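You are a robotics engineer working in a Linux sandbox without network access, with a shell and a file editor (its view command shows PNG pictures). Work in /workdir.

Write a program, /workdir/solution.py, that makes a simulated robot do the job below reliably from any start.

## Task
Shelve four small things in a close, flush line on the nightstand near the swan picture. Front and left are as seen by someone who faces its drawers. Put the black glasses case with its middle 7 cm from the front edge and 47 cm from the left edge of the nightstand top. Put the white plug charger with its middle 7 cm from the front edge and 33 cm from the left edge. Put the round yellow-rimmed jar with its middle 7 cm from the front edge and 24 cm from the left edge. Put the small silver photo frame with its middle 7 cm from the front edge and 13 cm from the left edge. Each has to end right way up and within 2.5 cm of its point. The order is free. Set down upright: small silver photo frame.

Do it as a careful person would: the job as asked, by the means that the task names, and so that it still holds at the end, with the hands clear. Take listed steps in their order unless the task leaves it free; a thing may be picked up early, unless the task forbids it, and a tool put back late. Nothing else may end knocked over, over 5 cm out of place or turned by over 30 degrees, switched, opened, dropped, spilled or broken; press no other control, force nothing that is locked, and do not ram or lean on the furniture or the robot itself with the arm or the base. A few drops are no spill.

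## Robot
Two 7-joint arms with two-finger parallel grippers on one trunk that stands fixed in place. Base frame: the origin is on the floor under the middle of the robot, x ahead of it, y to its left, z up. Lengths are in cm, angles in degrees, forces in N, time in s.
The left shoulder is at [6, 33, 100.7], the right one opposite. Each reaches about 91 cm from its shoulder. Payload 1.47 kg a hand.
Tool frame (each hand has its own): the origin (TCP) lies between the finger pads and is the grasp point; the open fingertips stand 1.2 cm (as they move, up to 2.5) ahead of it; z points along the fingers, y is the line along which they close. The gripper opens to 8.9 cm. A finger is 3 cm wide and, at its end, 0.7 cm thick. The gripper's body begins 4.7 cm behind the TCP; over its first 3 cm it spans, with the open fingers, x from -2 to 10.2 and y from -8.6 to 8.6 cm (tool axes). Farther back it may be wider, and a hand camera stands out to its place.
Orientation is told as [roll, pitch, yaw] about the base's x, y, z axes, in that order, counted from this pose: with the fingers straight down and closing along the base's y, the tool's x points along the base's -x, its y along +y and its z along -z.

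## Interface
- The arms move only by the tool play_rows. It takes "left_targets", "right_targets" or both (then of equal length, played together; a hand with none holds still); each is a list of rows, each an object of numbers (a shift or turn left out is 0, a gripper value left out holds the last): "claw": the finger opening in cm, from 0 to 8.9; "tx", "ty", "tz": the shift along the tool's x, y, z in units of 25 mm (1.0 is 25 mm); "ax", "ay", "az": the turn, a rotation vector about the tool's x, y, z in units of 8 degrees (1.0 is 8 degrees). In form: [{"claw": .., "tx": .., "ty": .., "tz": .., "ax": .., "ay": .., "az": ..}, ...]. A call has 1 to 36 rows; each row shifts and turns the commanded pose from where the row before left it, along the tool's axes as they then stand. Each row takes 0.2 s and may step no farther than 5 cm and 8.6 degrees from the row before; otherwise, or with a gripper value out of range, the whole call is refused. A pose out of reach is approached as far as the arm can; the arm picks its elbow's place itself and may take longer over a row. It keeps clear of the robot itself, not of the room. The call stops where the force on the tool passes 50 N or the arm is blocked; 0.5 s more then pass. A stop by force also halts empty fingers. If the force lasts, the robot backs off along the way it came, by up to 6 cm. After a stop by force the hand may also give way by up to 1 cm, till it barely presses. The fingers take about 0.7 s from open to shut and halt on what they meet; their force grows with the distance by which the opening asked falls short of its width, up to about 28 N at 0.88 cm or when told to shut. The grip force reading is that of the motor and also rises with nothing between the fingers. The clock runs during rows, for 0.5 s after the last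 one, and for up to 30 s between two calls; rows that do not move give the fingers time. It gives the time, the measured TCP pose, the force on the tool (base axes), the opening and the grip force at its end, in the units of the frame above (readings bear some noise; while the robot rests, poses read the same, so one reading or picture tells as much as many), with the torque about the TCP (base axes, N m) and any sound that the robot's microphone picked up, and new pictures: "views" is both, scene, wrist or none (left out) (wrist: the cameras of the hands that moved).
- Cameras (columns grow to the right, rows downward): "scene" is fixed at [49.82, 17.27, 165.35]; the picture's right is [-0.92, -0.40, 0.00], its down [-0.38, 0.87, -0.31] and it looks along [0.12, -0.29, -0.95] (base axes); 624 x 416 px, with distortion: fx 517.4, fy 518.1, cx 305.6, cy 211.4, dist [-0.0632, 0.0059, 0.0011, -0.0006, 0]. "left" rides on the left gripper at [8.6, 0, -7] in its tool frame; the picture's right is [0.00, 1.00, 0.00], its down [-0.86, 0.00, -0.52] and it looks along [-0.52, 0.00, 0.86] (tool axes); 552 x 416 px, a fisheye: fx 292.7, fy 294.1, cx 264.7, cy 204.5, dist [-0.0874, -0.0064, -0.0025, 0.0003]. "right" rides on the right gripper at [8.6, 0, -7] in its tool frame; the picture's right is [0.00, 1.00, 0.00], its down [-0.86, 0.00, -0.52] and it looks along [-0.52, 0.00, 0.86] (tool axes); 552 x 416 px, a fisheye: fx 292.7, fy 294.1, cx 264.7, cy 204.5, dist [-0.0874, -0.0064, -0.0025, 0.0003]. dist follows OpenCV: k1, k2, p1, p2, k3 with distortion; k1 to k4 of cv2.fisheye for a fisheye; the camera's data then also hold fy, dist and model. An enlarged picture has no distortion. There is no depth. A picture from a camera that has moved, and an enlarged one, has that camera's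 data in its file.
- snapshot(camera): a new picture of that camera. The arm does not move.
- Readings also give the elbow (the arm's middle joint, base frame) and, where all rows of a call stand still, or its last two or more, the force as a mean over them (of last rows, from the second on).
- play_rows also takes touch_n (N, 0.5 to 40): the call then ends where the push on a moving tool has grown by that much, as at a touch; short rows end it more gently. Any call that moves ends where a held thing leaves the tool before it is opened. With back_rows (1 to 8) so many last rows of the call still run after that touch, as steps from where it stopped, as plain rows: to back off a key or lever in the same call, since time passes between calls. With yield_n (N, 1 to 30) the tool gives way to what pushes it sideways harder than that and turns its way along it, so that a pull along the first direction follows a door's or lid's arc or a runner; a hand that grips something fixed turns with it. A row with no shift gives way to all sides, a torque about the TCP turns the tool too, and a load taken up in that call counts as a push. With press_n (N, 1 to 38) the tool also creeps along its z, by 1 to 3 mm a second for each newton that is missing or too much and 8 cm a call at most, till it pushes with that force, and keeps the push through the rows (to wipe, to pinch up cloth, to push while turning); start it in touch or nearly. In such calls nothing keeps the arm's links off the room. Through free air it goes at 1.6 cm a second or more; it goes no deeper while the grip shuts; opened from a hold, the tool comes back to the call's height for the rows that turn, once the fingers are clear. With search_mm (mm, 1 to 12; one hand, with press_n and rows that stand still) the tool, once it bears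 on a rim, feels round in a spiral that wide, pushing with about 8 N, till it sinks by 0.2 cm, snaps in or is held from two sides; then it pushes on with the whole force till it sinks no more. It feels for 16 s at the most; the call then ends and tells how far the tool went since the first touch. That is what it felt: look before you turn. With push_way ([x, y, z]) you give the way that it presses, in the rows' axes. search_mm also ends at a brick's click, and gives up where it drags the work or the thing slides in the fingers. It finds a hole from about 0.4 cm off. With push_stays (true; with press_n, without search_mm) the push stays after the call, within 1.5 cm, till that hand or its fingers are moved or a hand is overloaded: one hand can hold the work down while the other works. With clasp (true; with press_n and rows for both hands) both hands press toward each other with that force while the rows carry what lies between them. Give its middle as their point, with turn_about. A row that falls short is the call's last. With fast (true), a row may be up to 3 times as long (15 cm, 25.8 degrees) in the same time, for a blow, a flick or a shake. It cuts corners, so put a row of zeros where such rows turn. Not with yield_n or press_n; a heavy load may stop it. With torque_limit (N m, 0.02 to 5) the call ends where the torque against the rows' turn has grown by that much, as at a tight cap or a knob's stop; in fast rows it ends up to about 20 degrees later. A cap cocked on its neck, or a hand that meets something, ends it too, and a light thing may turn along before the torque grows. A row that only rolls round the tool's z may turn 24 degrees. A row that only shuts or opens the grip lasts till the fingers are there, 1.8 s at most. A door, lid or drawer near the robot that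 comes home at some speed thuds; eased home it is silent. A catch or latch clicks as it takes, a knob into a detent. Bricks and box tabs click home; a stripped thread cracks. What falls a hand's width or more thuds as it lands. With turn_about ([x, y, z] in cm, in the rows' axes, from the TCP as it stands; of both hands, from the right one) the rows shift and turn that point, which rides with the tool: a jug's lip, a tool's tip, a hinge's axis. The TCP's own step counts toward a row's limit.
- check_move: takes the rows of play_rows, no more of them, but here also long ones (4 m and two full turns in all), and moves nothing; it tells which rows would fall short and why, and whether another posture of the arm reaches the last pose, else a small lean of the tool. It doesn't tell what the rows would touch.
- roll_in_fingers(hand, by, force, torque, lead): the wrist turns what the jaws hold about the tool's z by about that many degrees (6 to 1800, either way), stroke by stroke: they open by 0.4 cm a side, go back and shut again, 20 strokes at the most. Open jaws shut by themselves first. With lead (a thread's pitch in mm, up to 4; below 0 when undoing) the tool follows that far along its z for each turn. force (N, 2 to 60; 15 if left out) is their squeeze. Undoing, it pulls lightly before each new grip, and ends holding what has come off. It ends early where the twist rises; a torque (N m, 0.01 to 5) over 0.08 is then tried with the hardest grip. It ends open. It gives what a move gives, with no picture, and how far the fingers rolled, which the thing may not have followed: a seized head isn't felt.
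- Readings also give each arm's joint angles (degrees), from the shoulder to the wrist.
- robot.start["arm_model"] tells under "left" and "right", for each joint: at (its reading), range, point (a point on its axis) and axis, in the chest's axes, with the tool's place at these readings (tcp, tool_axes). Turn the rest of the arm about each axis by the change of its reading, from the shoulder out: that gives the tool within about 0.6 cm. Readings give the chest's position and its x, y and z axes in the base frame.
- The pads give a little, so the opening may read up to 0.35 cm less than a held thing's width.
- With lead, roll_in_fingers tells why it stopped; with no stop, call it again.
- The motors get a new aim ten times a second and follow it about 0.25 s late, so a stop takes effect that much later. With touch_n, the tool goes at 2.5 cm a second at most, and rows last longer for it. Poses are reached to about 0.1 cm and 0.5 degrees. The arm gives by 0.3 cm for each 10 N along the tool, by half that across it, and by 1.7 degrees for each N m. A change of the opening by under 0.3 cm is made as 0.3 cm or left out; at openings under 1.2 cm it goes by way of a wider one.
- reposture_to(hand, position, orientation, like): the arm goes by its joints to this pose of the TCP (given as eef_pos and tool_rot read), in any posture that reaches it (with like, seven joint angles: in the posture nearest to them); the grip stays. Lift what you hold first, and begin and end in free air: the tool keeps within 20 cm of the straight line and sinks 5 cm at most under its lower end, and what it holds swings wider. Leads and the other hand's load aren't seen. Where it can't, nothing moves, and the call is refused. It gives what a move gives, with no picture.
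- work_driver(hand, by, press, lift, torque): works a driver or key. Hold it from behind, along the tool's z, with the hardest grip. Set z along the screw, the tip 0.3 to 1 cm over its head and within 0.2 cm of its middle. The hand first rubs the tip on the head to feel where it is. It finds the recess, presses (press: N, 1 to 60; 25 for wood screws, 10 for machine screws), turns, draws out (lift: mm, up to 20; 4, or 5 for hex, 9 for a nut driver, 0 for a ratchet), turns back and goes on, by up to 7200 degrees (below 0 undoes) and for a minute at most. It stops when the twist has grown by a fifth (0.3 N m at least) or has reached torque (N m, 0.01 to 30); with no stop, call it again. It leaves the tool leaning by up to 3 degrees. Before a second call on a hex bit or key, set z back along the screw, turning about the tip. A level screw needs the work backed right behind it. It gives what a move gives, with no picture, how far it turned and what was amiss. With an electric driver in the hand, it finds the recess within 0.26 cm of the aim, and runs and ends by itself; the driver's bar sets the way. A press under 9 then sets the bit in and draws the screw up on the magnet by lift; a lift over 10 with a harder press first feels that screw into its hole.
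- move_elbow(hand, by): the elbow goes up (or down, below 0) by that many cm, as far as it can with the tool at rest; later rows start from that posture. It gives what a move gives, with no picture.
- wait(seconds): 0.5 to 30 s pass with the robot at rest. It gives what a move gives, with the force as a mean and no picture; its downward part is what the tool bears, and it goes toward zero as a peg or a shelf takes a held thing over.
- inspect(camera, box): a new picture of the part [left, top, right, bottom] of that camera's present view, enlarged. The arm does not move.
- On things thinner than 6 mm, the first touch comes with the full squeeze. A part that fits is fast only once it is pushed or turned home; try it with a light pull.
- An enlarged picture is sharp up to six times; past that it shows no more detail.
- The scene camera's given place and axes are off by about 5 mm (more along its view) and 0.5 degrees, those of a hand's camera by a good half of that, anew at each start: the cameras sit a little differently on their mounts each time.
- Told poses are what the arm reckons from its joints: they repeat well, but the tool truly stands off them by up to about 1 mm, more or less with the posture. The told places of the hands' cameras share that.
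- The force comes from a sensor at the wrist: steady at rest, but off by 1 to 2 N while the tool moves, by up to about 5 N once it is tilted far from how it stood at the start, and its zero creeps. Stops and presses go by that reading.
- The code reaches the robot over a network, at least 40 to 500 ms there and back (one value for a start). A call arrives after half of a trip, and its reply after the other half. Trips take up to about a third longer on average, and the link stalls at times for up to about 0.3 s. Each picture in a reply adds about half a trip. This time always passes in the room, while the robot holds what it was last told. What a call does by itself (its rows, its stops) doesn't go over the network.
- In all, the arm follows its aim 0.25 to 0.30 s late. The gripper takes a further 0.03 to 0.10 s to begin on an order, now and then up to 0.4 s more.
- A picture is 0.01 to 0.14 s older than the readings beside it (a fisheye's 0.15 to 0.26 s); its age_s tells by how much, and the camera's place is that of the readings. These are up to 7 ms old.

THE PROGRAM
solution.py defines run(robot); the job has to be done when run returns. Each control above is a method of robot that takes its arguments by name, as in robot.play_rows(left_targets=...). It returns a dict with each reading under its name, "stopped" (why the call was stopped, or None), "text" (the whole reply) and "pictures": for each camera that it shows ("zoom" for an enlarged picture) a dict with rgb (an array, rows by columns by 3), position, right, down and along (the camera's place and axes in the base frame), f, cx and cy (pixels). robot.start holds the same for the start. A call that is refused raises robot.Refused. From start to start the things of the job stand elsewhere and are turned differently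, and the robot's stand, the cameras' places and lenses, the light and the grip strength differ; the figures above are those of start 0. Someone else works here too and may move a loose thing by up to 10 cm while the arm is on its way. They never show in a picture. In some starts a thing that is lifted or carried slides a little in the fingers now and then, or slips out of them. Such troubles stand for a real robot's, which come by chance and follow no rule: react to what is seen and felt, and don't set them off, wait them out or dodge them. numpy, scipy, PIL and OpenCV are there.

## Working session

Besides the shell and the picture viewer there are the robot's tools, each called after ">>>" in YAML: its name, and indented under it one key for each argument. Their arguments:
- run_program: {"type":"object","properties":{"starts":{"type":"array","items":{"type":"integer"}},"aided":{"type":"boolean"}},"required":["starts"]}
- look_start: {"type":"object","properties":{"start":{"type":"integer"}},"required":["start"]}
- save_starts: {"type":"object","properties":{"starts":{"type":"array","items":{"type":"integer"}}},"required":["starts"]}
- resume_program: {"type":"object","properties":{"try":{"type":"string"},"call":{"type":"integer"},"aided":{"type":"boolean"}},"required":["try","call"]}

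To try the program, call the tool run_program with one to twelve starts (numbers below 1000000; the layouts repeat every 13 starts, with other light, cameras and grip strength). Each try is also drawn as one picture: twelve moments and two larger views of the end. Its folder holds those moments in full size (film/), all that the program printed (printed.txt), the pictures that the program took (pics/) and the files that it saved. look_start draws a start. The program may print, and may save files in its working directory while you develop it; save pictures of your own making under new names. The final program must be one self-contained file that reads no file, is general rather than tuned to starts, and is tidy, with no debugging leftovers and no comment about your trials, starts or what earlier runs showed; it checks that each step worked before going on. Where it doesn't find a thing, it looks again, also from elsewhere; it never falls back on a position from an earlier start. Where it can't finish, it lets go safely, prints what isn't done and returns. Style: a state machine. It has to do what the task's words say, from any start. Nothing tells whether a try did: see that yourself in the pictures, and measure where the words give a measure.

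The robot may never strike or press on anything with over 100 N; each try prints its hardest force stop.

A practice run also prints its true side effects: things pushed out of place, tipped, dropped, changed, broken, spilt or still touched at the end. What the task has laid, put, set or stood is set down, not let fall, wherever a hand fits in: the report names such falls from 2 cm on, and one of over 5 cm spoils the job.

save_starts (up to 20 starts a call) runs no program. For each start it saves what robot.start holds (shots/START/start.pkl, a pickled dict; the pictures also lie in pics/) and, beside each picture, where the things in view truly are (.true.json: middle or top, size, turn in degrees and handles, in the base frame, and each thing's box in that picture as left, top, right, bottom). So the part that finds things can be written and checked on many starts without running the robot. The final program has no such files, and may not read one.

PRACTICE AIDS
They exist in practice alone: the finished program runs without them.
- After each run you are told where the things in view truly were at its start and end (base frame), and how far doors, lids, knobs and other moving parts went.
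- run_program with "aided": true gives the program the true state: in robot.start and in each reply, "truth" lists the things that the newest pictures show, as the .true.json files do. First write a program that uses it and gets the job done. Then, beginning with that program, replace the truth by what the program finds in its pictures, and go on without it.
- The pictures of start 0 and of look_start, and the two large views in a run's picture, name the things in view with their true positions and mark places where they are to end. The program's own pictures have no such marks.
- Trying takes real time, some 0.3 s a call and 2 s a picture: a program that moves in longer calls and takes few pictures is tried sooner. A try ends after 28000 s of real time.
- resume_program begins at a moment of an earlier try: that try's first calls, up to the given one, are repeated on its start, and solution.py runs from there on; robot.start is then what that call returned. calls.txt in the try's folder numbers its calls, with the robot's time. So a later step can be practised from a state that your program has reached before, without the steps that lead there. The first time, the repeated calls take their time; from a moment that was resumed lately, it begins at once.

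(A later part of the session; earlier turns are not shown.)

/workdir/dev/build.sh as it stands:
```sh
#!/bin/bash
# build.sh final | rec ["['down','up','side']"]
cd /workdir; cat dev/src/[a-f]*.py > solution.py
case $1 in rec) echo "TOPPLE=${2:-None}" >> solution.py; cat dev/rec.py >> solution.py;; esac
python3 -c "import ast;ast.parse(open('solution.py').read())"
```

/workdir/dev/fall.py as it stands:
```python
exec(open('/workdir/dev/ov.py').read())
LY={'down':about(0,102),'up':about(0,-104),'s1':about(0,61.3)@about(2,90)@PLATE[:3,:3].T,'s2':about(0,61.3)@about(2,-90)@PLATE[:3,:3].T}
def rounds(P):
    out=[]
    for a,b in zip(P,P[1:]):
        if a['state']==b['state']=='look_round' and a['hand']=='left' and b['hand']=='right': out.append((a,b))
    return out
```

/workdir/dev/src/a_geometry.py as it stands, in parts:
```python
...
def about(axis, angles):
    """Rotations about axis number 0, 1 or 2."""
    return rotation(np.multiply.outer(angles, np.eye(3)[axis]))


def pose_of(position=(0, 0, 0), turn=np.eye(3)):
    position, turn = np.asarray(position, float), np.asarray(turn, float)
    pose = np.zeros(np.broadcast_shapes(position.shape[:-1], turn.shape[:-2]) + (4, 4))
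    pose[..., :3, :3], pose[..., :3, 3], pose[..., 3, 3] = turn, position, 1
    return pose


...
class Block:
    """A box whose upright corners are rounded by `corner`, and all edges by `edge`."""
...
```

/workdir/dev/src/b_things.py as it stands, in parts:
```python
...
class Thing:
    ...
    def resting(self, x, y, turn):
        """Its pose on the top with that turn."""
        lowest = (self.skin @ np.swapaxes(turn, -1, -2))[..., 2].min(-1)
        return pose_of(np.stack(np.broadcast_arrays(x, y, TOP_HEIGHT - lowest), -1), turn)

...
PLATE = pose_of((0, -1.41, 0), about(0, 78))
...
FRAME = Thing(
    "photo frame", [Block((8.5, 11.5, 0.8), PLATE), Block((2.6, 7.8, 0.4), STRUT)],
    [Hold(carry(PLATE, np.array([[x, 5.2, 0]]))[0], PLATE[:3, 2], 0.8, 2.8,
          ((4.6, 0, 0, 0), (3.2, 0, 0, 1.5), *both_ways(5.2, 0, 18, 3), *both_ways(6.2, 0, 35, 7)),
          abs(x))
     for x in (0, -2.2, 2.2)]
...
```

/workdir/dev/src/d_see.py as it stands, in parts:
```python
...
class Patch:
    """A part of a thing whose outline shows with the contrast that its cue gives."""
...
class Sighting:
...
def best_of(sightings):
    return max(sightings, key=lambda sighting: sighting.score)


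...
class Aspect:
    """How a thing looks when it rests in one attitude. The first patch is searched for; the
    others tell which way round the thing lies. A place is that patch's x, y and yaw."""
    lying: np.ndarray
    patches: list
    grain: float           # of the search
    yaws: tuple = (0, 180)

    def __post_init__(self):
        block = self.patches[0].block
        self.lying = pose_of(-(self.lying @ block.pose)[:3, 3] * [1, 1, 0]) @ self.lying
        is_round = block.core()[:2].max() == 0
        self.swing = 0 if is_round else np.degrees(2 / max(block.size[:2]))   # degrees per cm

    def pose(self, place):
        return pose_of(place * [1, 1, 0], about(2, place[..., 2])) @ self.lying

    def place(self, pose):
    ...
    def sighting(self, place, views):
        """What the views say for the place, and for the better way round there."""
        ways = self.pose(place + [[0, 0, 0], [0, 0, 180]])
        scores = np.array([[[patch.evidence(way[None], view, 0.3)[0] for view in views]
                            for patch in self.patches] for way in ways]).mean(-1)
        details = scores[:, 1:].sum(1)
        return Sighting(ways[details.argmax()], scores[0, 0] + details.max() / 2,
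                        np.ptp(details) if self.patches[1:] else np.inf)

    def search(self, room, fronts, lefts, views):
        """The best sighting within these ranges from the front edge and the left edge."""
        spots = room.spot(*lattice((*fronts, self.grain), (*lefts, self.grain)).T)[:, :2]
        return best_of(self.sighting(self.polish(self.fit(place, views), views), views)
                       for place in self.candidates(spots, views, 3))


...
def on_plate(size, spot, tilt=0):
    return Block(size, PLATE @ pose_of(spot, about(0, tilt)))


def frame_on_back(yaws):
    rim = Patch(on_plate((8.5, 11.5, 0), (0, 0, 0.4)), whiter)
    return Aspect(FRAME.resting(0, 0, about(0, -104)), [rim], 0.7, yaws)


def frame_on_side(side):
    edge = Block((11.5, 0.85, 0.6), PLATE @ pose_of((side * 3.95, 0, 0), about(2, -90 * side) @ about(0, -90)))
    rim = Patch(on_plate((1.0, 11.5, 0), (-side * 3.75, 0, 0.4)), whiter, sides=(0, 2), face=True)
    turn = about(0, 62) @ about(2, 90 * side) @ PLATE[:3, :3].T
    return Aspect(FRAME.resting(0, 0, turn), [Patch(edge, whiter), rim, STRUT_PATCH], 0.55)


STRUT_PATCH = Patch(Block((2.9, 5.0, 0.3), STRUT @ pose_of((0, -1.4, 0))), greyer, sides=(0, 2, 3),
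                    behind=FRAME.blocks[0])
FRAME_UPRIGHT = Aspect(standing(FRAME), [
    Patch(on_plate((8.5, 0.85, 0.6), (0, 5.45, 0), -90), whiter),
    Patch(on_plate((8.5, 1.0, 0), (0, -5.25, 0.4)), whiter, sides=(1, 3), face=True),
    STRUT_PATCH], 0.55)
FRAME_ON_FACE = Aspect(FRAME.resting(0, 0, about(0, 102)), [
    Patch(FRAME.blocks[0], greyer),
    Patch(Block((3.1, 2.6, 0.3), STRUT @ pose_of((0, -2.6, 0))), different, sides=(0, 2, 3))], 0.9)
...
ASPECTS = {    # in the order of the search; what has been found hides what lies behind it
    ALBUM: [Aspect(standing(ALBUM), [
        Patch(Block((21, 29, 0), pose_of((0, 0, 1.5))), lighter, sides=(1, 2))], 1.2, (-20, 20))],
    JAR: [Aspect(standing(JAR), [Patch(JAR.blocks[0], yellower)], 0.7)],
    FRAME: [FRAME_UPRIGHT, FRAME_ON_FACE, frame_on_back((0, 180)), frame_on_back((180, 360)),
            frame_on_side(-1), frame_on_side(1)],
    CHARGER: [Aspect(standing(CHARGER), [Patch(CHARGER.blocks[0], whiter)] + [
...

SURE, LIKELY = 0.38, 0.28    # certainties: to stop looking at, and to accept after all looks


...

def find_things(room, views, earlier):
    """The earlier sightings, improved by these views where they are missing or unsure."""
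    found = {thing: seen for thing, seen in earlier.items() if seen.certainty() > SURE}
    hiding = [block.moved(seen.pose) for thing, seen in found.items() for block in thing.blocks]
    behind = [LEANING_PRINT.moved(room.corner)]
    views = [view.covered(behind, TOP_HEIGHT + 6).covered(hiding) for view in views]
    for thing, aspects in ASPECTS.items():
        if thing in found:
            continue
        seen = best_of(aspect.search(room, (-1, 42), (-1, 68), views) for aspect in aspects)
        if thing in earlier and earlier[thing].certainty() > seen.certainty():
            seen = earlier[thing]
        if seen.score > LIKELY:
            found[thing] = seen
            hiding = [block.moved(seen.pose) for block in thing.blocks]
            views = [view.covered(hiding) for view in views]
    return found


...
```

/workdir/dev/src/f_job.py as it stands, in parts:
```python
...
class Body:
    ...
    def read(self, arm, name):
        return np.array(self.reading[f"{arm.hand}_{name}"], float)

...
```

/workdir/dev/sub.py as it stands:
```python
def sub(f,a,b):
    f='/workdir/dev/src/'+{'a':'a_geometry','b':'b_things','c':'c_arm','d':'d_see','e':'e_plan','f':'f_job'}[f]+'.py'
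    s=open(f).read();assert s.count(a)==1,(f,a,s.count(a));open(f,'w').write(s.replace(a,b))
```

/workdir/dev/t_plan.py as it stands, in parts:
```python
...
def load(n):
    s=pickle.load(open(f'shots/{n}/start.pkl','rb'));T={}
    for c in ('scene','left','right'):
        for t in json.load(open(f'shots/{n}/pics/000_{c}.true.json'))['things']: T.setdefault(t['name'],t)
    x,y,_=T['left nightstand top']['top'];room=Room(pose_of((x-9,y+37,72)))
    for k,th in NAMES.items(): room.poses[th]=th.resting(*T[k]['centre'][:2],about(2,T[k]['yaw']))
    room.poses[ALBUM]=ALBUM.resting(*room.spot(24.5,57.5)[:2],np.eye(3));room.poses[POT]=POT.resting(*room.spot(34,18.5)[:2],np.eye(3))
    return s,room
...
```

```bash
cd /workdir; cat dev/src/f_*.py; cat dev/rec.py; cat dev/t_fallsee.py; cat dev/summ.py dev/ev.py dev/pv.py
```

```text
# ----------------------------------------------------------------- the robot

STILL = [{"tx": 0.0}] * 2


class Body:
    """Readings, motions and pictures, in the terms of the planner."""

    def __init__(self, robot):
        self.robot, self.reading = robot, robot.start
        self.arms = [Arm(hand, robot.start) for hand in HANDS]
        self.camera_errors = {}

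    def read(self, arm, name):
        return np.array(self.reading[f"{arm.hand}_{name}"], float)

    def opening(self, arm):
        return min(float(self.read(arm, "grip_width")), FULLY_OPEN)

    def pose(self, arm):
        turn = Rotation.from_euler("xyz", self.read(arm, "tool_rot"), degrees=True).as_matrix()
        return pose_of(self.read(arm, "eef_pos"), turn @ FINGERS_DOWN)

    def stance(self, arm, near=None):
        stance = stance_of(self.pose(arm))
        if near is not None:
            stance[3] = near[3] + wrap(stance[3] - near[3])
        return stance

    def posture(self, arm):
        return self.read(arm, "joint angles"), self.stance(arm)

    def play(self, arm, rows, **guards):
        """Plays rows; tells why they were stopped, or None."""
        for first in range(0, len(rows), 36):
            self.reading = self.robot.play_rows(
                **{f"{arm.hand}_targets": rows[first:first + 36]}, **guards)
            if self.reading["stopped"]:
                return self.reading["stopped"]
        return None

    def go(self, arm, stances, step=3.0, turn=7.0, **guards):
        """Goes through the stances, of which the first is about the present one."""
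        poses = stance_pose(path_through([self.stance(arm, stances[0]), *stances[1:]], step, turn))
        rows = []
        for change in np.linalg.inv(poses[:-1]) @ poses[1:]:
            turned = Rotation.from_matrix(change[:3, :3]).as_rotvec(degrees=True)
            values = np.r_[change[:3, 3] / 2.5, turned / 8].tolist()
            rows.append(dict(zip(("tx", "ty", "tz", "ax", "ay", "az"), values)))
        return self.play(arm, rows + STILL, **guards)

    def shift(self, arm, end, **options):
        return self.go(arm, [end, end], **options)

    def is_at(self, arm, stance, within=0.6):
        error = self.stance(arm, stance) - stance
        return np.linalg.norm(error[:3]) < within and np.linalg.norm(error[3:]) < 3

    def claw(self, arm, opening):
        if abs(self.opening(arm) - opening) > 0.15:
            self.play(arm, [{"claw": float(opening)}])

    def travel(self, arm, end, room):
        """Takes the empty hand to a stance by a free route; tells whether it got there."""
        joints, start = self.posture(arm)
        _, route, _ = find_route(arm, joints, start, end, room, hand_balls(self.opening(arm)))
        if route is not None:
            self.go(arm, [start, *route])
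        return self.is_at(arm, end)

    def park(self, arm, room):
        """Takes the empty hand clear of the top, and the arm to the posture it plans from."""
        if not self.is_at(arm, arm.park) and not self.travel(arm, arm.park, room):
            start = self.stance(arm)
            high = raised(start, max(0, TOP_HEIGHT + 21 - start[2]))
            self.go(arm, [start, high, np.r_[arm.park[:3], high[3:]]], touch_n=8.0)
        if np.abs(self.read(arm, "joint angles") - arm.park_joints).max() > 12:
            with contextlib.suppress(self.robot.Refused):
                self.reading = self.robot.reposture_to(
                    hand=arm.hand, position=arm.park[:3].tolist(), orientation=[0.0, 0.0, 180.0],
                    like=arm.park_joints.tolist())
        self.claw(arm, FULLY_OPEN)

    def enlarge(self, camera, box):
        reply = self.robot.inspect(camera=camera, box=[int(round(side)) for side in box])
        return dict(reply["pictures"]["zoom"])

    def overview(self):
        rows, columns, _ = self.robot.start["pictures"]["scene"]["rgb"].shape
        return View(self.enlarge("scene", (0, 0, columns, rows)))

    def look(self, arm, drop=0):
        """A view of what lies ahead of the hand, from where its camera truly sits."""
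        lens = self.robot.start["pictures"][arm.hand]
        tool, opening = self.pose(arm), self.opening(arm)
        x, y = lens["cx"], lens["cy"] + drop
        picture = self.enlarge(arm.hand, (x - 165, max(y - 165, 0), x + 165, y + 165))
        if arm not in self.camera_errors and opening > FULLY_OPEN - 0.2:
            error, score = camera_error(View(picture), tool, opening)
            if score > 0.35:
                self.camera_errors[arm] = error
        picture["position"] += tool[:3, :3] @ self.camera_errors.get(arm, np.zeros(3))
        fingers = [finger_block(opening, side, (3.4, 7.0, 2.0)).moved(tool) for side in (-1, 1)]
        return View(picture).covered(fingers, height=999.0)


# ------------------------------------------------------------------- the job

LOOKOUTS = (    # rounds of places for the left and the right camera: from front, from left, up
    ((17, 17, 44), (17, 32, 44)), ((6, 6, 36), (6, 40, 36)), ((27, 10, 36), (25, 27, 36)))
ON_POINT = 1.3        # a thing farther than this from its point is moved again
NEAR_ENOUGH = 2.0     # but up to here nothing else is shifted for its sake
SQUEEZE = 1.2         # full force; shut farther, empty fingers would swing into the top
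MOST_MOVES = 20
MOST_REFUSALS = 4


class Job:
    """The state machine: each state does one step, checks it and names the next state."""

    def __init__(self, robot):
        self.body = Body(robot)
        self.room = Room(pose_of((*self.body.arms[0].park[:2] + (15, 0), TOP_HEIGHT)))
        self.top_seen_by = None
        self.sightings, self.rounds = {}, 0
        self.move, self.moves_tried = None, 0
        self.doubted = []    # poses at which a close look did not show the thing

    def run(self):
        state, refusals = self.locate, 0
        while state:
            try:
                state = state()
            except self.body.robot.Refused as refusal:
                self.note(f"a call was refused: {refusal}")
                refusals += 1
                retry = self.let_go if self.move else self.survey
                state = retry if refusals < MOST_REFUSALS else self.finish

    def note(self, text):
        print(f"{self.body.reading['time']:6.1f} s  {text}")

    def off_point(self, by):
        return [thing for thing in JOB if thing in self.room.poses and self.room.miss(thing) > by]

    def is_still_there(self):
        """Looks at the thing; asks for less where a survey has overruled this look before."""
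        move, thing = self.move, self.move.thing
        overruled = sum(apart(pose, self.room.poses[thing]) < 0.8 for pose in self.doubted)
        shown, shift = presence(thing, self.room, self.body.look(move.arm))
        if shown >= 0.6 - 0.12 * overruled:
            if move.opening - move.width < 1.0:    # a tight fit needs the closer measure
                self.room.poses[thing][:3, 3] += shift
                move.pick[:3] += shift
            return True
        self.doubted.append(self.room.poses[thing])
        self.note(f"the {thing.name} does not show where it was")
        return False

    def is_holding(self):
        return abs(self.body.opening(self.move.arm) - self.move.width) < 0.55

    def shun_pick(self, why):
        self.room.failed_picks.append(stance_pose(self.move.pick))
        self.note(why)

    # The states.

    def locate(self):
        """Finds the top in the scene picture, well enough to aim the hand cameras."""
        for arm in self.body.arms:
            self.body.park(arm, self.room)
        top = find_top(self.room, [self.body.overview()], span=35)
        if top:
            self.room.corner, self.top_seen_by = top.pose, "scene"
        return self.survey

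    def survey(self):
        self.sightings, self.rounds = {}, 0
        return self.look_round

    def look_round(self):
        """Looks over the top with each hand, and again from elsewhere while in doubt."""
        body, room, views = self.body, self.room, []
        for arm, lookout in zip(body.arms, LOOKOUTS[self.rounds]):
            stance = np.r_[0, 0, 0, 180 + yaw_of(room.corner), 0, 14]
            stance[:3] = room.spot(*lookout) - stance_pose(stance)[:3, :3] @ CAMERA_SPOT
            if body.travel(arm, stance, room):
                views.append(body.look(arm, drop=-40))
            body.park(arm, room)
        self.rounds += 1
        if views and self.top_seen_by != "hands":
            top = find_top(room, views, span=8 if self.top_seen_by else 35)
            if top:
                room.corner, self.top_seen_by = top.pose, "hands"
        if views and self.top_seen_by:
            self.sightings = find_things(room, views, self.sightings)
        unsure = [thing for thing in ASPECTS if (thing in JOB or thing not in room.poses) and not (
            thing in self.sightings and self.sightings[thing].certainty() > SURE)]
        if (unsure or self.top_seen_by != "hands") and self.rounds < len(LOOKOUTS):
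            self.note("looking again for the " + (", ".join(t.name for t in unsure) or "top"))
            return self.look_round
        return self.take_stock

    def take_stock(self):
        """Believes the sightings; what is not of the job stays where it was last seen."""
        poses = self.room.poses
        for thing in JOB:
            poses.pop(thing, None)
        for thing, seen in self.sightings.items():
            if thing not in poses or seen.score > SURE:
                poses[thing] = seen.pose
        if self.off_point(ON_POINT) and self.moves_tried < MOST_MOVES:
            return self.plan
        return self.finish

    def plan(self):
        starts = {arm: self.body.posture(arm) for arm in self.body.arms}
        order = plan_order(self.off_point(ON_POINT), self.room, starts)
        blocked = self.off_point(NEAR_ENOUGH)
        self.move = order[0] if order else blocked and plan_parking(blocked, self.room, starts)
        if not self.move:
            self.note("no free way is left")
            return self.finish
        self.moves_tried += 1
        self.note(f"{self.move.arm.hand} hand takes the {self.move.thing.name} "
                  + ("to its point" if order else "to a free spot"))
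        return self.approach

    def approach(self):
        if not self.body.travel(self.move.arm, backed(self.move.pick, STANDOFF), self.room):
            self.shun_pick("the hand did not get over it")
            return self.withdraw
        return self.reach if self.is_still_there() else self.withdraw

    def reach(self):
        body, move, arm = self.body, self.move, self.move.arm
        body.claw(arm, move.opening)
        body.shift(arm, backed(move.pick, STANDOFF), step=1.0)
        body.shift(arm, move.pick, step=0.45, touch_n=4.0)
        if not body.is_at(arm, move.pick, within=0.35):
            self.shun_pick("the hand met something on its way in")
            return self.back_out
        return self.grasp if self.is_still_there() else self.back_out

    def grasp(self):
        body, move, arm = self.body, self.move, self.move.arm
        body.play(arm, [{"claw": max(move.width - SQUEEZE, 0.0)}] + STILL)
        if not self.is_holding():
            self.shun_pick(f"the fingers closed to {body.opening(arm):.1f} cm, not {move.width}")
            body.claw(arm, move.opening)
            return self.back_out
        return self.transport

    def transport(self):
        stopped = self.body.go(self.move.arm, self.move.way, step=1.2, turn=4.0)
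        if stopped or not self.is_holding():
            self.note(f"the carry went wrong: {stopped or 'the grip has changed'}")
            return self.let_go
        return self.set_down

    def set_down(self):
        body, move, arm = self.body, self.move, self.move.arm
        body.shift(arm, raised(move.place, 1.2), step=0.45, touch_n=4.0)
        if self.is_holding():
            body.shift(arm, raised(move.place, -0.8), step=0.15, touch_n=4.0)
        if not self.is_holding():
            self.note(f"the {move.thing.name} slipped as it was set down")
            return self.let_go
        body.claw(arm, release_opening(move.width))
        self.room.poses[move.thing] = move.target
        return self.back_out

    def let_go(self):
        """Ends a move early: what is still between the fingers is lowered, then released."""
        body, move, arm = self.body, self.move, self.move.arm
        body.play(arm, STILL * 2)
        if 0.3 < body.opening(arm) and body.read(arm, "grip_force") > 5:
            here = body.stance(arm)
            lowest = min(move.pick[2], move.place[2]) - 0.3
            body.shift(arm, raised(here, min(0, lowest - here[2])), step=0.3, touch_n=4.0)
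            body.claw(arm, release_opening(move.width))
        return self.back_out

    def back_out(self):
        arm = self.move.arm
        self.body.shift(arm, backed(self.body.stance(arm), STANDOFF), step=1.2)
        return self.withdraw

    def withdraw(self):
        self.body.park(self.move.arm, self.room)
        self.move = None
        return self.survey

    def finish(self):
        for thing in JOB:
            miss = self.room.miss(thing)
            if thing not in self.room.poses:
                self.note(f"NOT DONE: the {thing.name} was not found")
            elif np.isinf(miss):
                self.note(f"NOT DONE: the {thing.name} is not right way up")
            else:
                self.note(f"{'done' if miss < 2.5 else 'NOT DONE'}: "
                          f"the {thing.name} is {miss:.1f} cm from its point")


def run(robot):
    Job(robot).run()


# ---- development wrapper
import pickle, sys, time as _time, inspect as _inspect
NAMES={'glasses case':CASE,'plug charger':CHARGER,'body butter jar':JAR,'small silver photo frame':FRAME,'small glass pot':POT}
class Rec:
    def __init__(s,r): s.r=r;s.start=r.start;s.Refused=r.Refused;s.n=0;s.truth={};s.last=r.start;s.take(r.start);s.pics=[]
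    def take(s,rep):
        for t in rep.get('truth') or []: s.truth[t['name']]=t
    def state(s):
        for f in _inspect.stack(0):
            if isinstance(f.frame.f_locals.get('self'),Job) and f.function!='is_still_there': return f.function,f.frame.f_locals['self']
    def __getattr__(s,name):
        def call(**kw):
            rep=getattr(s.r,name)(**kw);s.n+=1;s.take(rep);st,job=s.state()
            if name in('inspect','snapshot'):
                pic=dict(list(rep['pictures'].values())[0]);pic['rgb']=cv2.imencode('.png',pic['rgb'])[1]
                h=kw['camera'];m=job.move
                s.pics.append(dict(n=s.n,state=st,hand=h,pic=pic,truth=rep.get('truth'),all=dict(s.truth),reading={k:v for k,v in s.last.items() if k not in('pictures','truth','text','arm_model')},
                    thing=m and m.thing.name,grip=m and m.grip,rounds=job.rounds,poses={t.name:p for t,p in job.room.poses.items()},corner=job.room and job.room.corner))
                tt=[(t['name'][-7:],t['centre'],t['yaw'],t['tilt']) for t in rep.get('truth') or [] if m and NAMES.get(t['name']) is m.thing]
                print(f'      #{s.n} {st} pic {h}',tt if st!='look_round' else '')
            elif 'time' in rep:
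                s.last=rep;h=kw.get('hand') or ('left' if 'left_targets' in kw else 'right')
                print(f"      #{s.n} {st} {name[:4]} {h[0]} {rep['time']} {rep[h+'_eef_pos']} {rep[h+'_tool_rot']} F{rep[h+'_force']} w{rep[h+'_grip_width']} g{rep[h+'_grip_force']}",rep['stopped'] or '',*[f'{k}:{v}' for k,v in rep.items() if 'sound' in k or 'heard' in k])
            return rep
        return call
_ft,_pr,_tp=find_things,presence,find_top
def find_things(room,views,earlier):
    f=_ft(room,views,earlier)
    print('      SEE',' | '.join(f"{t.name.split()[-1]} {np.round(room.measure(s.pose[:3,3]),1).tolist()} y{yaw_of(s.pose):.0f}{'' if is_upright(s.pose) else ' TILT'} s{s.score:.2f}"+(f' l{s.lead:.2f}' if s.lead<9 else '') for t,s in f.items()));return f
def presence(thing,room,view):
    v=_pr(thing,room,view);print(f'      PRES {np.round(room.poses[thing][:2,3],2).tolist()} {np.round(v[1][:2],2).tolist()} {thing.name} {v[0]:.2f}');return v
def find_top(room,views,span):
    s=_tp(room,views,span);print('      TOP',s and (np.round(s.pose[:2,3],2).tolist(),round(yaw_of(s.pose),2),round(s.score,2)));return s
def run(robot):
    global REC
    REC=Rec(robot);sys.stdout=open('log.txt','w');t0=_time.process_time()
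    pickle.dump(robot.start,open('start.pkl','wb'))
    try: Job(REC).run()
    finally:
        print('cpu',round(_time.process_time()-t0));sys.stdout.close();sys.stdout=sys.__stdout__;pickle.dump(REC.pics,open('pics.pkl','wb'))
if TOPPLE:
    _plan=Job.plan
    def plan(self):
        if getattr(self,'toppled',False): return _plan(self)
        self.toppled=True;rng=np.random.default_rng(int(abs(REC.start['pictures']['scene']['position'][0])*1000))
        kind=rng.choice(TOPPLE);tilt={'down':about(0,24),'up':about(0,-48),'side':about(1,rng.choice([-48,48]))}[kind]
        starts={arm:self.body.posture(arm) for arm in self.body.arms};room=self.room
        for k in range(12):
            yaw=rng.uniform(0,360);g=lattice((10,32,2),(8,42,2));sp=room.spot(g[:,0],g[:,1]);T=FRAME.resting(sp[:,0],sp[:,1],about(2,yaw)@tilt)
            d=unit(T[0,:3,2]*[1,1,0]);end=sp+d*(6 if kind=='down' else 3);u,v=room.measure(end)
            free=gap((end+[0,0,2])[:,None],6.5,room.obstacles(but=FRAME));costs=np.where((free>0)&(u>8)&(v>8),rng.uniform(0,3,len(g)),np.inf)
            self.move=plan_move(FRAME,T,costs,room,starts)
            if self.move: self.note(f'TOPPLE {kind} {yaw:.0f}');return self.approach
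        return _plan(self)
    Job.plan=plan
exec(open('/workdir/dev/fall.py').read())
import multiprocessing as mp
np.set_printoptions(precision=2,suppress=True,linewidth=170)
def one(r):
    P=load(r);C=calib(P);out=[];seen=set()
    for a,b in rounds(P):
        t=b['all']['small silver photo frame'];key=(round(t['centre'][0]/3),round(t['centre'][1]/3),t['tilt']//5,a['rounds'])
        if key in seen or (t['tilt']<5 and a['rounds']==0 and len(seen)>0 and r[:3]=='015' and 0): continue
        seen.add(key);room=Room(b['corner']);views=[cview(a,C),cview(b,C)]
        hide=[bl.moved(truth_pose(b['all'][k])) for k in('body butter jar','pink album') if k in b['all'] for bl in NAMES[k].blocks]
        views=[v.covered([LEANING_PRINT.moved(room.corner)],78.).covered(hide) for v in views]
        S=[A.search(room,(-1,42),(-1,68),views) for A in ASPECTS[FRAME]];k=int(np.argmax([s.score for s in S]));s=S[k]
        out.append(f"{r[2:]} r{a['rounds']} tilt{t['tilt']:4d} "+str(np.array([q.score for q in S]))+f" k{k} l{min(s.lead,9):.2f} err {s.pose[:2,3]-t['centre'][:2]} {wrap(yaw_of(s.pose)-t['yaw']):.0f}")
    return out
for o in mp.Pool(2).imap(one,[r for pat in sys.argv[1:] for r in runs(pat)]): print('\n'.join(o),flush=True)
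import sys,re,glob,collections
S=collections.defaultdict(list)
for d in sys.argv[1:]:
  for f in sorted(glob.glob(f'/workdir/runs/{d}*/log.txt'),key=lambda f:int(re.search(r'start(\d+)',f)[1])):
    L=open(f).read().splitlines();out=[];ok=[];last='';name=f.split('/')[3]
    for l in L:
        if re.match(r' *[\d.]+ s  ',l):
            t=re.sub(r'^[\d.]+ s  ','',l.strip());t=re.sub(r'(\w)\w+ hand takes the (\w+ )?(\w+) to its point',r'\1:\3',t)
            m=re.match(r'done: the (\w+ )?(\w+) is ([\d.]+) cm',t)
            if m: ok.append(float(m[3]));continue
            t=re.sub(r'the carry went wrong: stopped in row (\d+).*held thing left.*',r'SLIP\1',t);t=re.sub(r'the .* does not show where it was','MOVED',t)
            t=re.sub(r'(\w)\w+ hand takes the (\w+ )?(\w+) to a free spot',r'\1:\3>park',t).replace('looking again for the','AGAIN');out.append(t[:110])
        elif 'sound' in l or 'heard' in l: out.append('!!'+l.strip()[-100:])
        elif 'SEE' in l:
            for p in l.strip()[4:].split(' | '):
                m=re.search(r' s([\d.]+)(?: l([\d.]+))?',p)
                if m:
                    S[p.split()[0]].append((float(m[1]),name[4:]))
                    if m[2]: S[p.split()[0]+' lead'].append((float(m[2]),name[4:]))
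                if 'TILT' in p and p.split(' y')[0][:12]!=last: out.append('<'+p[6:].replace(' TILT','')+'>');last=p.split(' y')[0][:12]
        elif 'PRES' in l: S['pres '+l.split()[-2]].append((float(l.split()[-1]),name[4:]))
        elif 'TOP' in l and 'None' not in l: S['top'].append((float(re.findall(r'[\d.]+',l)[-1]),name[4:]))
        elif 'TOP' in l: out.append('NO TOP')
    print(name,L[-1],' | '.join(out),'=> ok',len(ok),max(ok,default=0))
for k,v in S.items(): print(k,[(a,b[5:]) for a,b in sorted(v)[:3]],end='; ')
import pickle,sys,glob,re,numpy as np
# trace of true poses: prints each change of a thing's true pose by state
for f in sorted(glob.glob(f'/workdir/runs/{sys.argv[1]}*/pics.pkl'),key=lambda f:int(re.search(r'start(\d+)',f)[1])):
    P=pickle.load(open(f,'rb'));print('==',f.split('/')[3]);last={};out=[]
    for p in P:
        for t in p['truth'] or []:
            k=t['name'].split()[-1]
            if k not in('case','charger','jar','frame','pot','album','lamp'):continue
            c=np.array(t['centre']+[t['yaw']/10,t['tilt']/5])
            if k in last and np.abs(c-last[k]).max()>0.45:
                mine=p['thing'] and p['thing'].split()[-1]==k
                if k=='frame' or t['tilt']>3 or p['state']!='look_round': out.append(f"#{p['n']} {p['state'][:5]} {k}{'' if mine else '(other)'} at={c[:3].tolist()} d={np.round(c[:3]-last[k][:3],1).tolist()} dyaw={round((c[3]-last[k][3])*10)} tilt={t['tilt']}")
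            last[k]=c
    print('   '+'\n   '.join(out))
import pickle,sys,cv2,numpy as np
# pv.py run n n n ...  -> dev/v.png
P=pickle.load(open(f'/workdir/runs/{sys.argv[1]}/pics.pkl','rb'));ns=[int(a) for a in sys.argv[2:]]
ims=[]
for n in ns:
    p=[q for q in P if q['n']==n][0];im=cv2.imdecode(p['pic']['rgb'],1)[...,::-1].copy()
    im=cv2.resize(im,(int(im.shape[1]*500/im.shape[0]),500));im=(255*(im/255)**0.7).astype(np.uint8)
    cv2.putText(im,f"{n} {p['state']}",(5,18),0,0.6,(0,255,0),2);c=np.zeros((500,500,3),np.uint8);c[:,:min(500,im.shape[1])]=im[:,:500];ims.append(c)
while len(ims)%3: ims.append(0*ims[0])
cv2.imwrite('/workdir/dev/v.png',np.vstack([np.hstack(ims[i:i+3]) for i in range(0,len(ims),3)]))
```

```bash
cd /workdir/dev; cat fall.py; ls ../runs | head -100 | tr '\n' ' '; OMP_NUM_THREADS=1 timeout 550 python3 t_fallsee.py '015*'
```

```text
exec(open('/workdir/dev/ov.py').read())
LY={'down':about(0,102),'up':about(0,-104),'s1':about(0,61.3)@about(2,90)@PLATE[:3,:3].T,'s2':about(0,61.3)@about(2,-90)@PLATE[:3,:3].T}
def rounds(P):
    out=[]
    for a,b in zip(P,P[1:]):
        if a['state']==b['state']=='look_round' and a['hand']=='left' and b['hand']=='right': out.append((a,b))
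    return out
002_start0 003_start0 004_start0 005_start1 005_start10 005_start15 005_start19 005_start4 005_start7 006_start9 007_start0 008_start1 008_start12 008_start2 008_start3 008_start6 008_start9 009_start9 010_start20 010_start21 010_start23 010_start24 010_start26 010_start30 010_start31 010_start35 010_start43 010_start44 011_start52 011_start53 012_start104 012_start105 012_start106 012_start107 012_start108 012_start109 012_start110 012_start111 012_start112 012_start113 012_start114 012_start115 013_start60 013_start61 013_start63 013_start64 014_start61 014_start63 014_start65 014_start67 014_start69 015_start70 015_start71 015_start73 015_start76 015_start77 015_start78 5_start70 r0 tilt   0 [1.01 0.21 0.1  0.16 0.57 0.55] k0 l0.59 err [-0.21  0.07] -1
5_start70 r0 tilt 104 [0.03 0.63 0.9  0.3  0.49 0.47] k2 l9.00 err [-0.12  0.17] -0
5_start70 r1 tilt 104 [0.22 0.48 0.57 0.16 0.14 0.13] k2 l9.00 err [-0.04 -0.03] -0
5_start70 r2 tilt 104 [-0.04  0.24  0.75  0.26  0.12  0.1 ] k2 l9.00 err [0.09 0.31] 0
5_start70 r0 tilt   0 [1.18 0.21 0.06 0.18 0.45 0.38] k0 l1.05 err [-0.19  0.01] -1
5_start71 r0 tilt   0 [0.94 0.29 0.12 0.14 0.37 0.44] k0 l0.55 err [0.01 0.01] -0
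5_start71 r0 tilt  85 [0.21 0.25 0.09 0.14 0.86 1.09] k5 l0.90 err [-0.03 -0.01] -0
5_start71 r1 tilt  85 [0.12 0.28 0.16 0.14 0.44 0.72] k5 l0.87 err [-0.13  0.04] 0
5_start71 r2 tilt  85 [0.31 0.13 0.11 0.19 0.81 0.99] k5 l0.89 err [-0.1   0.04] -1
5_start71 r0 tilt 104 [0.04 0.67 0.23 0.78 0.47 0.55] k3 l9.00 err [-0.2   0.05] -0
5_start71 r1 tilt 104 [0.22 0.41 0.18 0.53 0.25 0.23] k3 l9.00 err [-0.07  0.  ] -0
5_start71 r2 tilt 104 [-0.22  0.11  0.11  0.72  0.14  0.1 ] k3 l9.00 err [-0.11  0.14] -0
5_start73 r0 tilt   0 [1.2  0.25 0.06 0.16 0.59 0.57] k0 l0.77 err [-0.18  0.03] -0
5_start73 r0 tilt 104 [0.11 0.66 0.86 0.32 0.59 0.59] k2 l9.00 err [-0.23 -0.12] -1
5_start73 r1 tilt 104 [0.21 0.61 0.54 0.26 0.17 0.14] k1 l0.57 err [ 0.2  -0.23] 1
5_start73 r0 tilt 104 [0.13 0.73 0.9  0.18 0.62 0.6 ] k2 l9.00 err [-0.21 -0.09] 0
5_start73 r1 tilt 104 [0.21 0.59 0.5  0.21 0.16 0.18] k1 l0.52 err [ 0.21 -0.49] -0
5_start73 r0 tilt 104 [0.14 0.71 0.89 0.21 0.65 0.59] k2 l9.00 err [-0.18 -0.  ] -0
5_start73 r1 tilt 104 [0.2  0.45 0.49 0.21 0.29 0.26] k2 l9.00 err [-0.23 -0.18] -1
5_start73 r2 tilt 104 [0.02 0.52 0.76 0.09 0.15 0.11] k2 l9.00 err [-0.07  0.04] -1
5_start76 r0 tilt   0 [1.15 0.24 0.12 0.16 0.6  0.63] k0 l0.94 err [-0.23 -0.18] 0
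5_start76 r0 tilt  85 [0.07 0.34 0.1  0.16 0.65 0.61] k4 l0.23 err [ 21.56 -33.23] 10
5_start76 r1 tilt  85 [0.47 0.15 0.13 0.13 0.36 0.48] k5 l0.59 err [-0.11  0.04] -0
5_start76 r2 tilt  85 [0.28 0.28 0.1  0.01 0.53 1.03] k5 l1.11 err [-0.04  0.06] 0
5_start77 r0 tilt   0 [1.01 0.24 0.05 0.19 0.3  0.35] k0 l0.45 err [-0.11  0.04] -0
5_start77 r0 tilt  85 [0.29 0.24 0.04 0.2  0.89 0.69] k4 l1.07 err [-0.11  0.05] 0
5_start77 r1 tilt  85 [0.32 0.29 0.15 0.08 0.76 0.59] k4 l1.13 err [ 0.02 -0.06] 0
5_start77 r2 tilt  85 [-0.25  0.14  0.07  0.    0.65  0.58] k4 l0.47 err [-0.03 -0.05] 0
5_start77 r0 tilt  85 [0.25 0.22 0.05 0.19 0.85 0.62] k4 l0.98 err [-0.04 -0.01] -0
5_start77 r1 tilt  85 [0.36 0.26 0.12 0.1  0.74 0.59] k4 l1.08 err [-0.04 -0.03] -0
5_start77 r2 tilt  85 [-0.25  0.15  0.07  0.02  0.67  0.56] k4 l0.52 err [-0.06 -0.08] 0
5_start77 r0 tilt  85 [0.26 0.25 0.02 0.18 0.94 0.71] k4 l1.01 err [-0.13  0.09] -0
5_start77 r1 tilt  85 [0.21 0.29 0.13 0.14 0.77 0.6 ] k4 l1.16 err [-0.05  0.03] -1
5_start77 r2 tilt  85 [0.07 0.1  0.11 0.06 0.56 0.4 ] k4 l0.55 err [-0.07 -0.03] -0
5_start77 r0 tilt 102 [0.26 0.19 0.04 0.19 0.39 0.35] k4 l0.20 err [ 32.95 -21.99] -2
5_start77 r1 tilt 102 [0.05 0.11 0.12 0.14 0.07 0.07] k3 l9.00 err [ 15.66 -30.37] 179
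5_start77 r2 tilt 102 [-0.2   0.1   0.13  0.05  0.05  0.02] k2 l9.00 err [  4.65 -25.74] 158
5_start77 r0 tilt 102 [0.29 0.76 0.14 0.19 0.32 0.33] k1 l0.24 err [-0.41  0.09] 0
5_start77 r0 tilt 102 [0.24 0.84 0.1  0.18 0.27 0.33] k1 l0.29 err [-0.3  -0.01] 1
5_start77 r0 tilt   0 [0.77 0.24 0.15 0.19 0.37 0.34] k0 l0.45 err [0.06 0.02] 1
5_start78 r0 tilt   0 [1.29 0.18 0.18 0.22 0.49 0.54] k0 l1.08 err [-0.16  0.04] -1
5_start78 r0 tilt  85 [0.28 0.16 0.18 0.2  0.91 1.11] k5 l1.08 err [-0.18  0.09] -1
5_start78 r1 tilt  85 [0.11 0.15 0.15 0.14 0.75 1.06] k5 l1.07 err [-0.27  0.2 ] -1
5_start78 r0 tilt  85 [0.26 0.23 0.17 0.21 0.53 0.69] k5 l0.59 err [-0.2   0.26] 1
5_start78 r1 tilt  85 [0.31 0.08 0.15 0.12 0.54 0.76] k5 l0.76 err [-0.18  0.14] 1
```

```bash
cd /workdir/dev; cat sub.py; cat > /tmp/e1.py <<'EOF'
exec(open('sub.py').read())
sub('d','''    yaws: tuple = (0, 180)

    def __post_init__''','''    yaws: tuple = (0, 180)
    bias: float = 0.0      # added to its scores; below 0 where other edges easily mimic it

    def __post_init__''')
sub('d','''        return Sighting(ways[details.argmax()], scores[0, 0] + details.max() / 2,
''','''        return Sighting(ways[details.argmax()], scores[0, 0] + details.max() / 2 + self.bias,
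''')
sub('d','''[rim], 0.7, yaws)''','''[rim], 0.7, yaws, bias=0.12)''')
sub('d','''    edge = Block((11.5, 0.85, 0.6), PLATE @ pose_of((side * 3.95, 0, 0), about(2, -90 * side) @ about(0, -90)))
    rim = Patch(on_plate((1.0, 11.5, 0), (-side * 3.75, 0, 0.4)), whiter, sides=(0, 2), face=True)
    turn = about(0, 62) @ about(2, 90 * side) @ PLATE[:3, :3].T
    return Aspect(FRAME.resting(0, 0, turn), [Patch(edge, whiter), rim, STRUT_PATCH], 0.55)
''','''    upper = PLATE @ pose_of((side * 3.95, 0, 0), about(2, -90 * side) @ about(0, -90))
    edge = Patch(Block((11.5, 0.85, 0.6), upper), whiter)
    rim = Patch(on_plate((1.0, 11.5, 0), (-side * 3.75, 0, 0.4)), whiter, sides=(0, 2), face=True)
    turn = about(0, 62) @ about(2, 90 * side) @ PLATE[:3, :3].T
    return Aspect(FRAME.resting(0, 0, turn), [edge, rim, STRUT_PATCH], 0.55, bias=-0.3)
''')
sub('d','''[FRAME_UPRIGHT, FRAME_ON_FACE, frame_on_back((0, 180)), frame_on_back((180, 360)),
''','''[FRAME_UPRIGHT, frame_on_back((0, 180)), frame_on_back((180, 360)), FRAME_ON_FACE,
''')
sub('d','''SURE, LIKELY = 0.38, 0.28    # certainties: to stop looking at, and to accept after all looks
''','''PLAIN = 0.7      # a score at which no other attitude needs to be tried
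SURE = 0.38      # a certainty at which no other look is needed
LIKELY = 0.28    # a score that is accepted when all looks are done
''')
sub('d','''def find_things(room, views, earlier):''','''def find_thing(thing, room, views):
    sightings = []
    for aspect in ASPECTS[thing]:
        sightings.append(aspect.search(room, (-1, 42), (-1, 68), views))
        if sightings[-1].score > PLAIN:
            break
    return best_of(sightings)


def find_things(room, views, earlier):''')
sub('d','''    for thing, aspects in ASPECTS.items():
        if thing in found:
            continue
        seen = best_of(aspect.search(room, (-1, 42), (-1, 68), views) for aspect in aspects)
''','''    for thing in ASPECTS:
        if thing in found:
            continue
        seen = find_thing(thing, room, views)
''')
EOF
python3 /tmp/e1.py; ./build.sh rec "['up','side']"; awk 'length>100{print FILENAME": "FNR}' src/*.py; grep -n "look_round pic\|SEE\| s  " ../runs/015_start77/log.txt | cut -c1-220 | sed -n 1,80p
```

```text
def sub(f,a,b):
    f='/workdir/dev/src/'+{'a':'a_geometry','b':'b_things','c':'c_arm','d':'d_see','e':'e_plan','f':'f_job'}[f]+'.py'
    s=open(f).read();assert s.count(a)==1,(f,a,s.count(a));open(f,'w').write(s.replace(a,b))
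8:      #7 look_round pic left 
11:      #10 look_round pic right 
14:      SEE lamp [24.4, 57.4] y0 s0.71 | jar [24.0, 8.0] y90 s0.81 | frame [20.6, 27.3] y-82 s1.02 l0.45 | charger [27.0, 17.4] y-89 s1.63 l2.28 | pot [34.3, 18.5] y90 s0.74 | case [10.9, 37.4] y0 s0.75
15:  33.4 s  TOPPLE side 296
34:      #28 look_round pic left 
37:      #31 look_round pic right 
39:      SEE lamp [24.4, 57.3] y0 s0.74 | jar [24.0, 8.0] y90 s0.81 | frame [32.2, 35.1] y90 s0.28 l0.13 | charger [27.0, 17.5] y-88 s1.62 l2.26 | pot [34.2, 18.5] y90 s0.76 | case [10.9, 37.4] y0 s0.71
40:  92.0 s  looking again for the photo frame
42:      #34 look_round pic left 
45:      #37 look_round pic right 
47:      SEE lamp [24.4, 57.3] y0 s0.74 | jar [24.0, 8.0] y90 s0.81 | charger [27.0, 17.5] y-88 s1.62 l2.26 | pot [34.2, 18.5] y90 s0.76 | case [10.9, 37.4] y0 s0.71 | frame [32.2, 35.1] y90 s0.28 l0.13
48: 108.0 s  looking again for the photo frame
50:      #40 look_round pic left 
53:      #43 look_round pic right 
55:      SEE lamp [24.4, 57.3] y0 s0.74 | jar [24.0, 8.0] y90 s0.81 | charger [27.0, 17.5] y-88 s1.62 l2.26 | pot [34.2, 18.5] y90 s0.76 | case [10.9, 37.4] y0 s0.71 | frame [32.2, 35.1] y90 s0.28 l0.13
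56: 127.5 s  right hand takes the photo frame to its point
60: 155.7 s  the photo frame does not show where it was
63:      #49 look_round pic left 
66:      #52 look_round pic right 
68:      SEE lamp [24.4, 57.4] y0 s0.74 | jar [24.1, 8.0] y90 s0.81 | charger [27.0, 17.5] y-89 s1.64 l2.22 | pot [34.2, 18.6] y90 s0.76 | case [10.9, 37.4] y-0 s0.72
69: 176.5 s  looking again for the photo frame
71:      #55 look_round pic left 
74:      #58 look_round pic right 
76:      SEE lamp [24.4, 57.4] y0 s0.74 | jar [24.1, 8.0] y90 s0.81 | charger [27.0, 17.5] y-89 s1.64 l2.22 | pot [34.2, 18.6] y90 s0.76 | case [10.9, 37.4] y-0 s0.72 | frame [12.8, 9.2] y135 s0.34 l0.20
77: 192.3 s  looking again for the photo frame
79:      #61 look_round pic left 
82:      #64 look_round pic right 
84:      SEE lamp [24.4, 57.4] y0 s0.74 | jar [24.1, 8.0] y90 s0.81 | charger [27.0, 17.5] y-89 s1.64 l2.22 | pot [34.2, 18.6] y90 s0.76 | case [10.9, 37.4] y-0 s0.72 | frame [12.8, 9.2] y135 s0.34 l0.20
85: 211.7 s  left hand takes the photo frame to its point
95: 239.8 s  the fingers closed to 0.0 cm, not 0.8
101:      #78 look_round pic left 
104:      #81 look_round pic right 
106:      SEE lamp [24.4, 57.4] y0 s0.74 | jar [24.0, 8.0] y90 s0.80 | charger [27.0, 17.4] y-89 s1.72 l2.44 | pot [34.2, 18.5] y90 s0.77 | case [10.9, 37.3] y0 s0.73
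107: 264.5 s  looking again for the photo frame
109:      #84 look_round pic left 
112:      #87 look_round pic right 
114:      SEE lamp [24.4, 57.4] y0 s0.74 | jar [24.0, 8.0] y90 s0.80 | charger [27.0, 17.4] y-89 s1.72 l2.44 | pot [34.2, 18.5] y90 s0.77 | case [10.9, 37.3] y0 s0.73 | frame [13.8, 10.2] y134 s0.34 l0.27
115: 280.3 s  looking again for the photo frame
117:      #90 look_round pic left 
120:      #93 look_round pic right 
122:      SEE lamp [24.4, 57.4] y0 s0.74 | jar [24.0, 8.0] y90 s0.80 | charger [27.0, 17.4] y-89 s1.72 l2.44 | pot [34.2, 18.5] y90 s0.77 | case [10.9, 37.3] y0 s0.73 | frame [13.8, 10.2] y134 s0.34 l0.27
123: 299.6 s  left hand takes the photo frame to its point
133: 329.9 s  the fingers closed to 0.0 cm, not 0.8
139:      #107 look_round pic left 
142:      #110 look_round pic right 
144:      SEE lamp [24.4, 57.3] y-0 s0.73 | jar [24.1, 7.9] y90 s0.82 | charger [27.0, 17.4] y-88 s1.56 l2.11 | pot [34.1, 18.4] y90 s0.74 | case [10.9, 37.3] y0 s0.72
145: 355.1 s  looking again for the photo frame
147:      #113 look_round pic left 
150:      #116 look_round pic right 
153:      SEE lamp [24.4, 57.3] y-0 s0.73 | jar [24.1, 7.9] y90 s0.82 | charger [27.0, 17.4] y-88 s1.56 l2.11 | pot [34.1, 18.4] y90 s0.74 | case [10.9, 37.3] y0 s0.72 | frame [13.8, 10.2] y134 s0.31 l0.23
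154: 372.0 s  looking again for the photo frame
156:      #120 look_round pic left 
159:      #123 look_round pic right 
161:      SEE lamp [24.4, 57.3] y-0 s0.73 | jar [24.1, 7.9] y90 s0.82 | charger [27.0, 17.4] y-88 s1.56 l2.11 | pot [34.1, 18.4] y90 s0.74 | case [10.9, 37.3] y0 s0.72 | frame [13.8, 10.2] y134 s0.31 l0.23
162: 391.5 s  left hand takes the photo frame to its point
166: 413.8 s  the photo frame does not show where it was
169:      #129 look_round pic left 
172:      #132 look_round pic right 
174:      SEE lamp [24.4, 57.4] y0 s0.74 | jar [24.0, 8.0] y90 s0.78 | charger [27.0, 17.5] y-89 s1.66 l2.37 | pot [34.2, 18.5] y90 s0.77 | case [10.9, 37.3] y-0 s0.74
175: 433.7 s  looking again for the photo frame
177:      #135 look_round pic left 
180:      #138 look_round pic right 
182:      SEE lamp [24.4, 57.4] y0 s0.74 | jar [24.0, 8.0] y90 s0.78 | charger [27.0, 17.5] y-89 s1.66 l2.37 | pot [34.2, 18.5] y90 s0.77 | case [10.9, 37.3] y-0 s0.74 | frame [13.8, 10.2] y134 s0.34 l0.26
183: 449.7 s  looking again for the photo frame
185:      #141 look_round pic left 
188:      #144 look_round pic right 
190:      SEE lamp [24.4, 57.4] y0 s0.74 | jar [24.0, 8.0] y90 s0.78 | charger [27.0, 17.5] y-89 s1.66 l2.37 | pot [34.2, 18.5] y90 s0.77 | case [10.9, 37.3] y-0 s0.74 | frame [13.8, 10.2] y134 s0.34 l0.26
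191: 469.3 s  right hand takes the glasses case to its point
210:      #162 look_round pic left 
213:      #165 look_round pic right 
215:      SEE lamp [24.4, 57.3] y0 s0.71 | jar [24.1, 8.0] y90 s0.81 | charger [27.0, 17.4] y-88 s1.47 l1.94 | pot [34.2, 18.5] y90 s0.77 | case [6.8, 47.1] y90 s0.71
216: 540.7 s  looking again for the photo frame
218:      #168 look_round pic left 
221:      #171 look_round pic right 
223:      SEE lamp [24.4, 57.3] y0 s0.71 | jar [24.1, 8.0] y90 s0.81 | charger [27.0, 17.4] y-88 s1.47 l1.94 | pot [34.2, 18.5] y90 s0.77 | case [6.8, 47.1] y90 s0.71 | frame [12.7, 9.1] y134 s0.35 l0.23
224: 556.5 s  looking again for the photo frame
226:      #174 look_round pic left 
230:      #178 look_round pic right 
232:      SEE lamp [24.4, 57.3] y0 s0.71 | jar [24.1, 8.0] y90 s0.81 | charger [27.0, 17.4] y-88 s1.47 l1.94 | pot [34.2, 18.5] y90 s0.77 | case [6.8, 47.1] y90 s0.71 | frame [12.7, 9.1] y134 s0.35 l0.23
233: 577.3 s  left hand takes the photo frame to its point
```

```bash
cd /workdir/dev; python3 ev.py 015_start77; python3 - <<'EOF'
import pickle
P=pickle.load(open('/workdir/runs/015_start77/pics.pkl','rb'))
for p in P:
    t=p['all'].get('small silver photo frame')
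    if p['state']=='look_round' and p['hand']=='left' and t['tilt']>95: print(p['n'],p['rounds'],t['centre'],t['yaw'],t['tilt'],[q['name'][-5:] for q in p['truth']], p['corner'][:2,3].round(1))
EOF
```

```text
== 015_start77
   #28 look_ frame(other) at=[65.1, 16.4, 75.4] d=[-6.4, 16.7, -2.3] dyaw=-53 tilt=85
   #213 look_ frame(other) at=[63.8, 14.6, 75.4] d=[-1.3, -1.9, 0.0] dyaw=0 tilt=85
   #243 look_ jar(other) at=[58.0, 2.9, 75.0] d=[-17.0, -16.1, 0.5] dyaw=7 tilt=12
   #243 look_ frame(other) at=[52.7, 10.2, 73.8] d=[-11.1, -4.4, -1.6] dyaw=138 tilt=102
   #308 look_ frame(other) at=[65.8, 20.9, 73.8] d=[13.1, 10.7, 0.0] dyaw=-89 tilt=102
   #315 appro frame at=[60.7, 19.3, 73.8] d=[-5.1, -1.6, 0.0] dyaw=-1 tilt=102
   #337 look_ frame(other) at=[57.7, 13.9, 77.7] d=[-3.0, -5.4, 3.9] dyaw=58 tilt=0
243 0 [52.7, 10.2, 73.8] 2.0 102 [' case', 'd top', 'arger', 'r jar', 'frame', 'lid', 's pot'] [50.7 27. ]
249 1 [52.7, 10.2, 73.8] 2.0 102 [' case', 'd top', 'arger', 'r jar', 'frame', 'lid', 's pot'] [50.7 27. ]
255 2 [52.7, 10.2, 73.8] 2.0 102 [' case', 'd top', 'arger', 'r jar', 'frame', 's pot', 'lid', 'rawer'] [50.7 27. ]
274 0 [52.7, 10.2, 73.8] 2.0 102 [' case', 'd top', 'arger', 'r jar', 'frame', 'lid', 's pot'] [50.7 27. ]
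280 1 [52.7, 10.2, 73.8] 2.0 102 [' case', 'd top', 'arger', 'r jar', 'frame', 'lid', 's pot'] [50.7 27. ]
286 2 [52.7, 10.2, 73.8] 2.0 102 [' case', 'd top', 'arger', 'r jar', 'frame', 's pot', 'lid', 'rawer'] [50.7 27. ]
308 0 [65.8, 20.9, 73.8] -87.0 102 [' case', 'd top', 'arger', 'r jar', 'frame', 'lid', 's pot'] [50.7 27. ]
318 0 [60.7, 19.3, 73.8] -88.0 102 [' case', 'd top', 'arger', 'r jar', 'frame', 'lid', 's pot'] [50.7 27. ]
```

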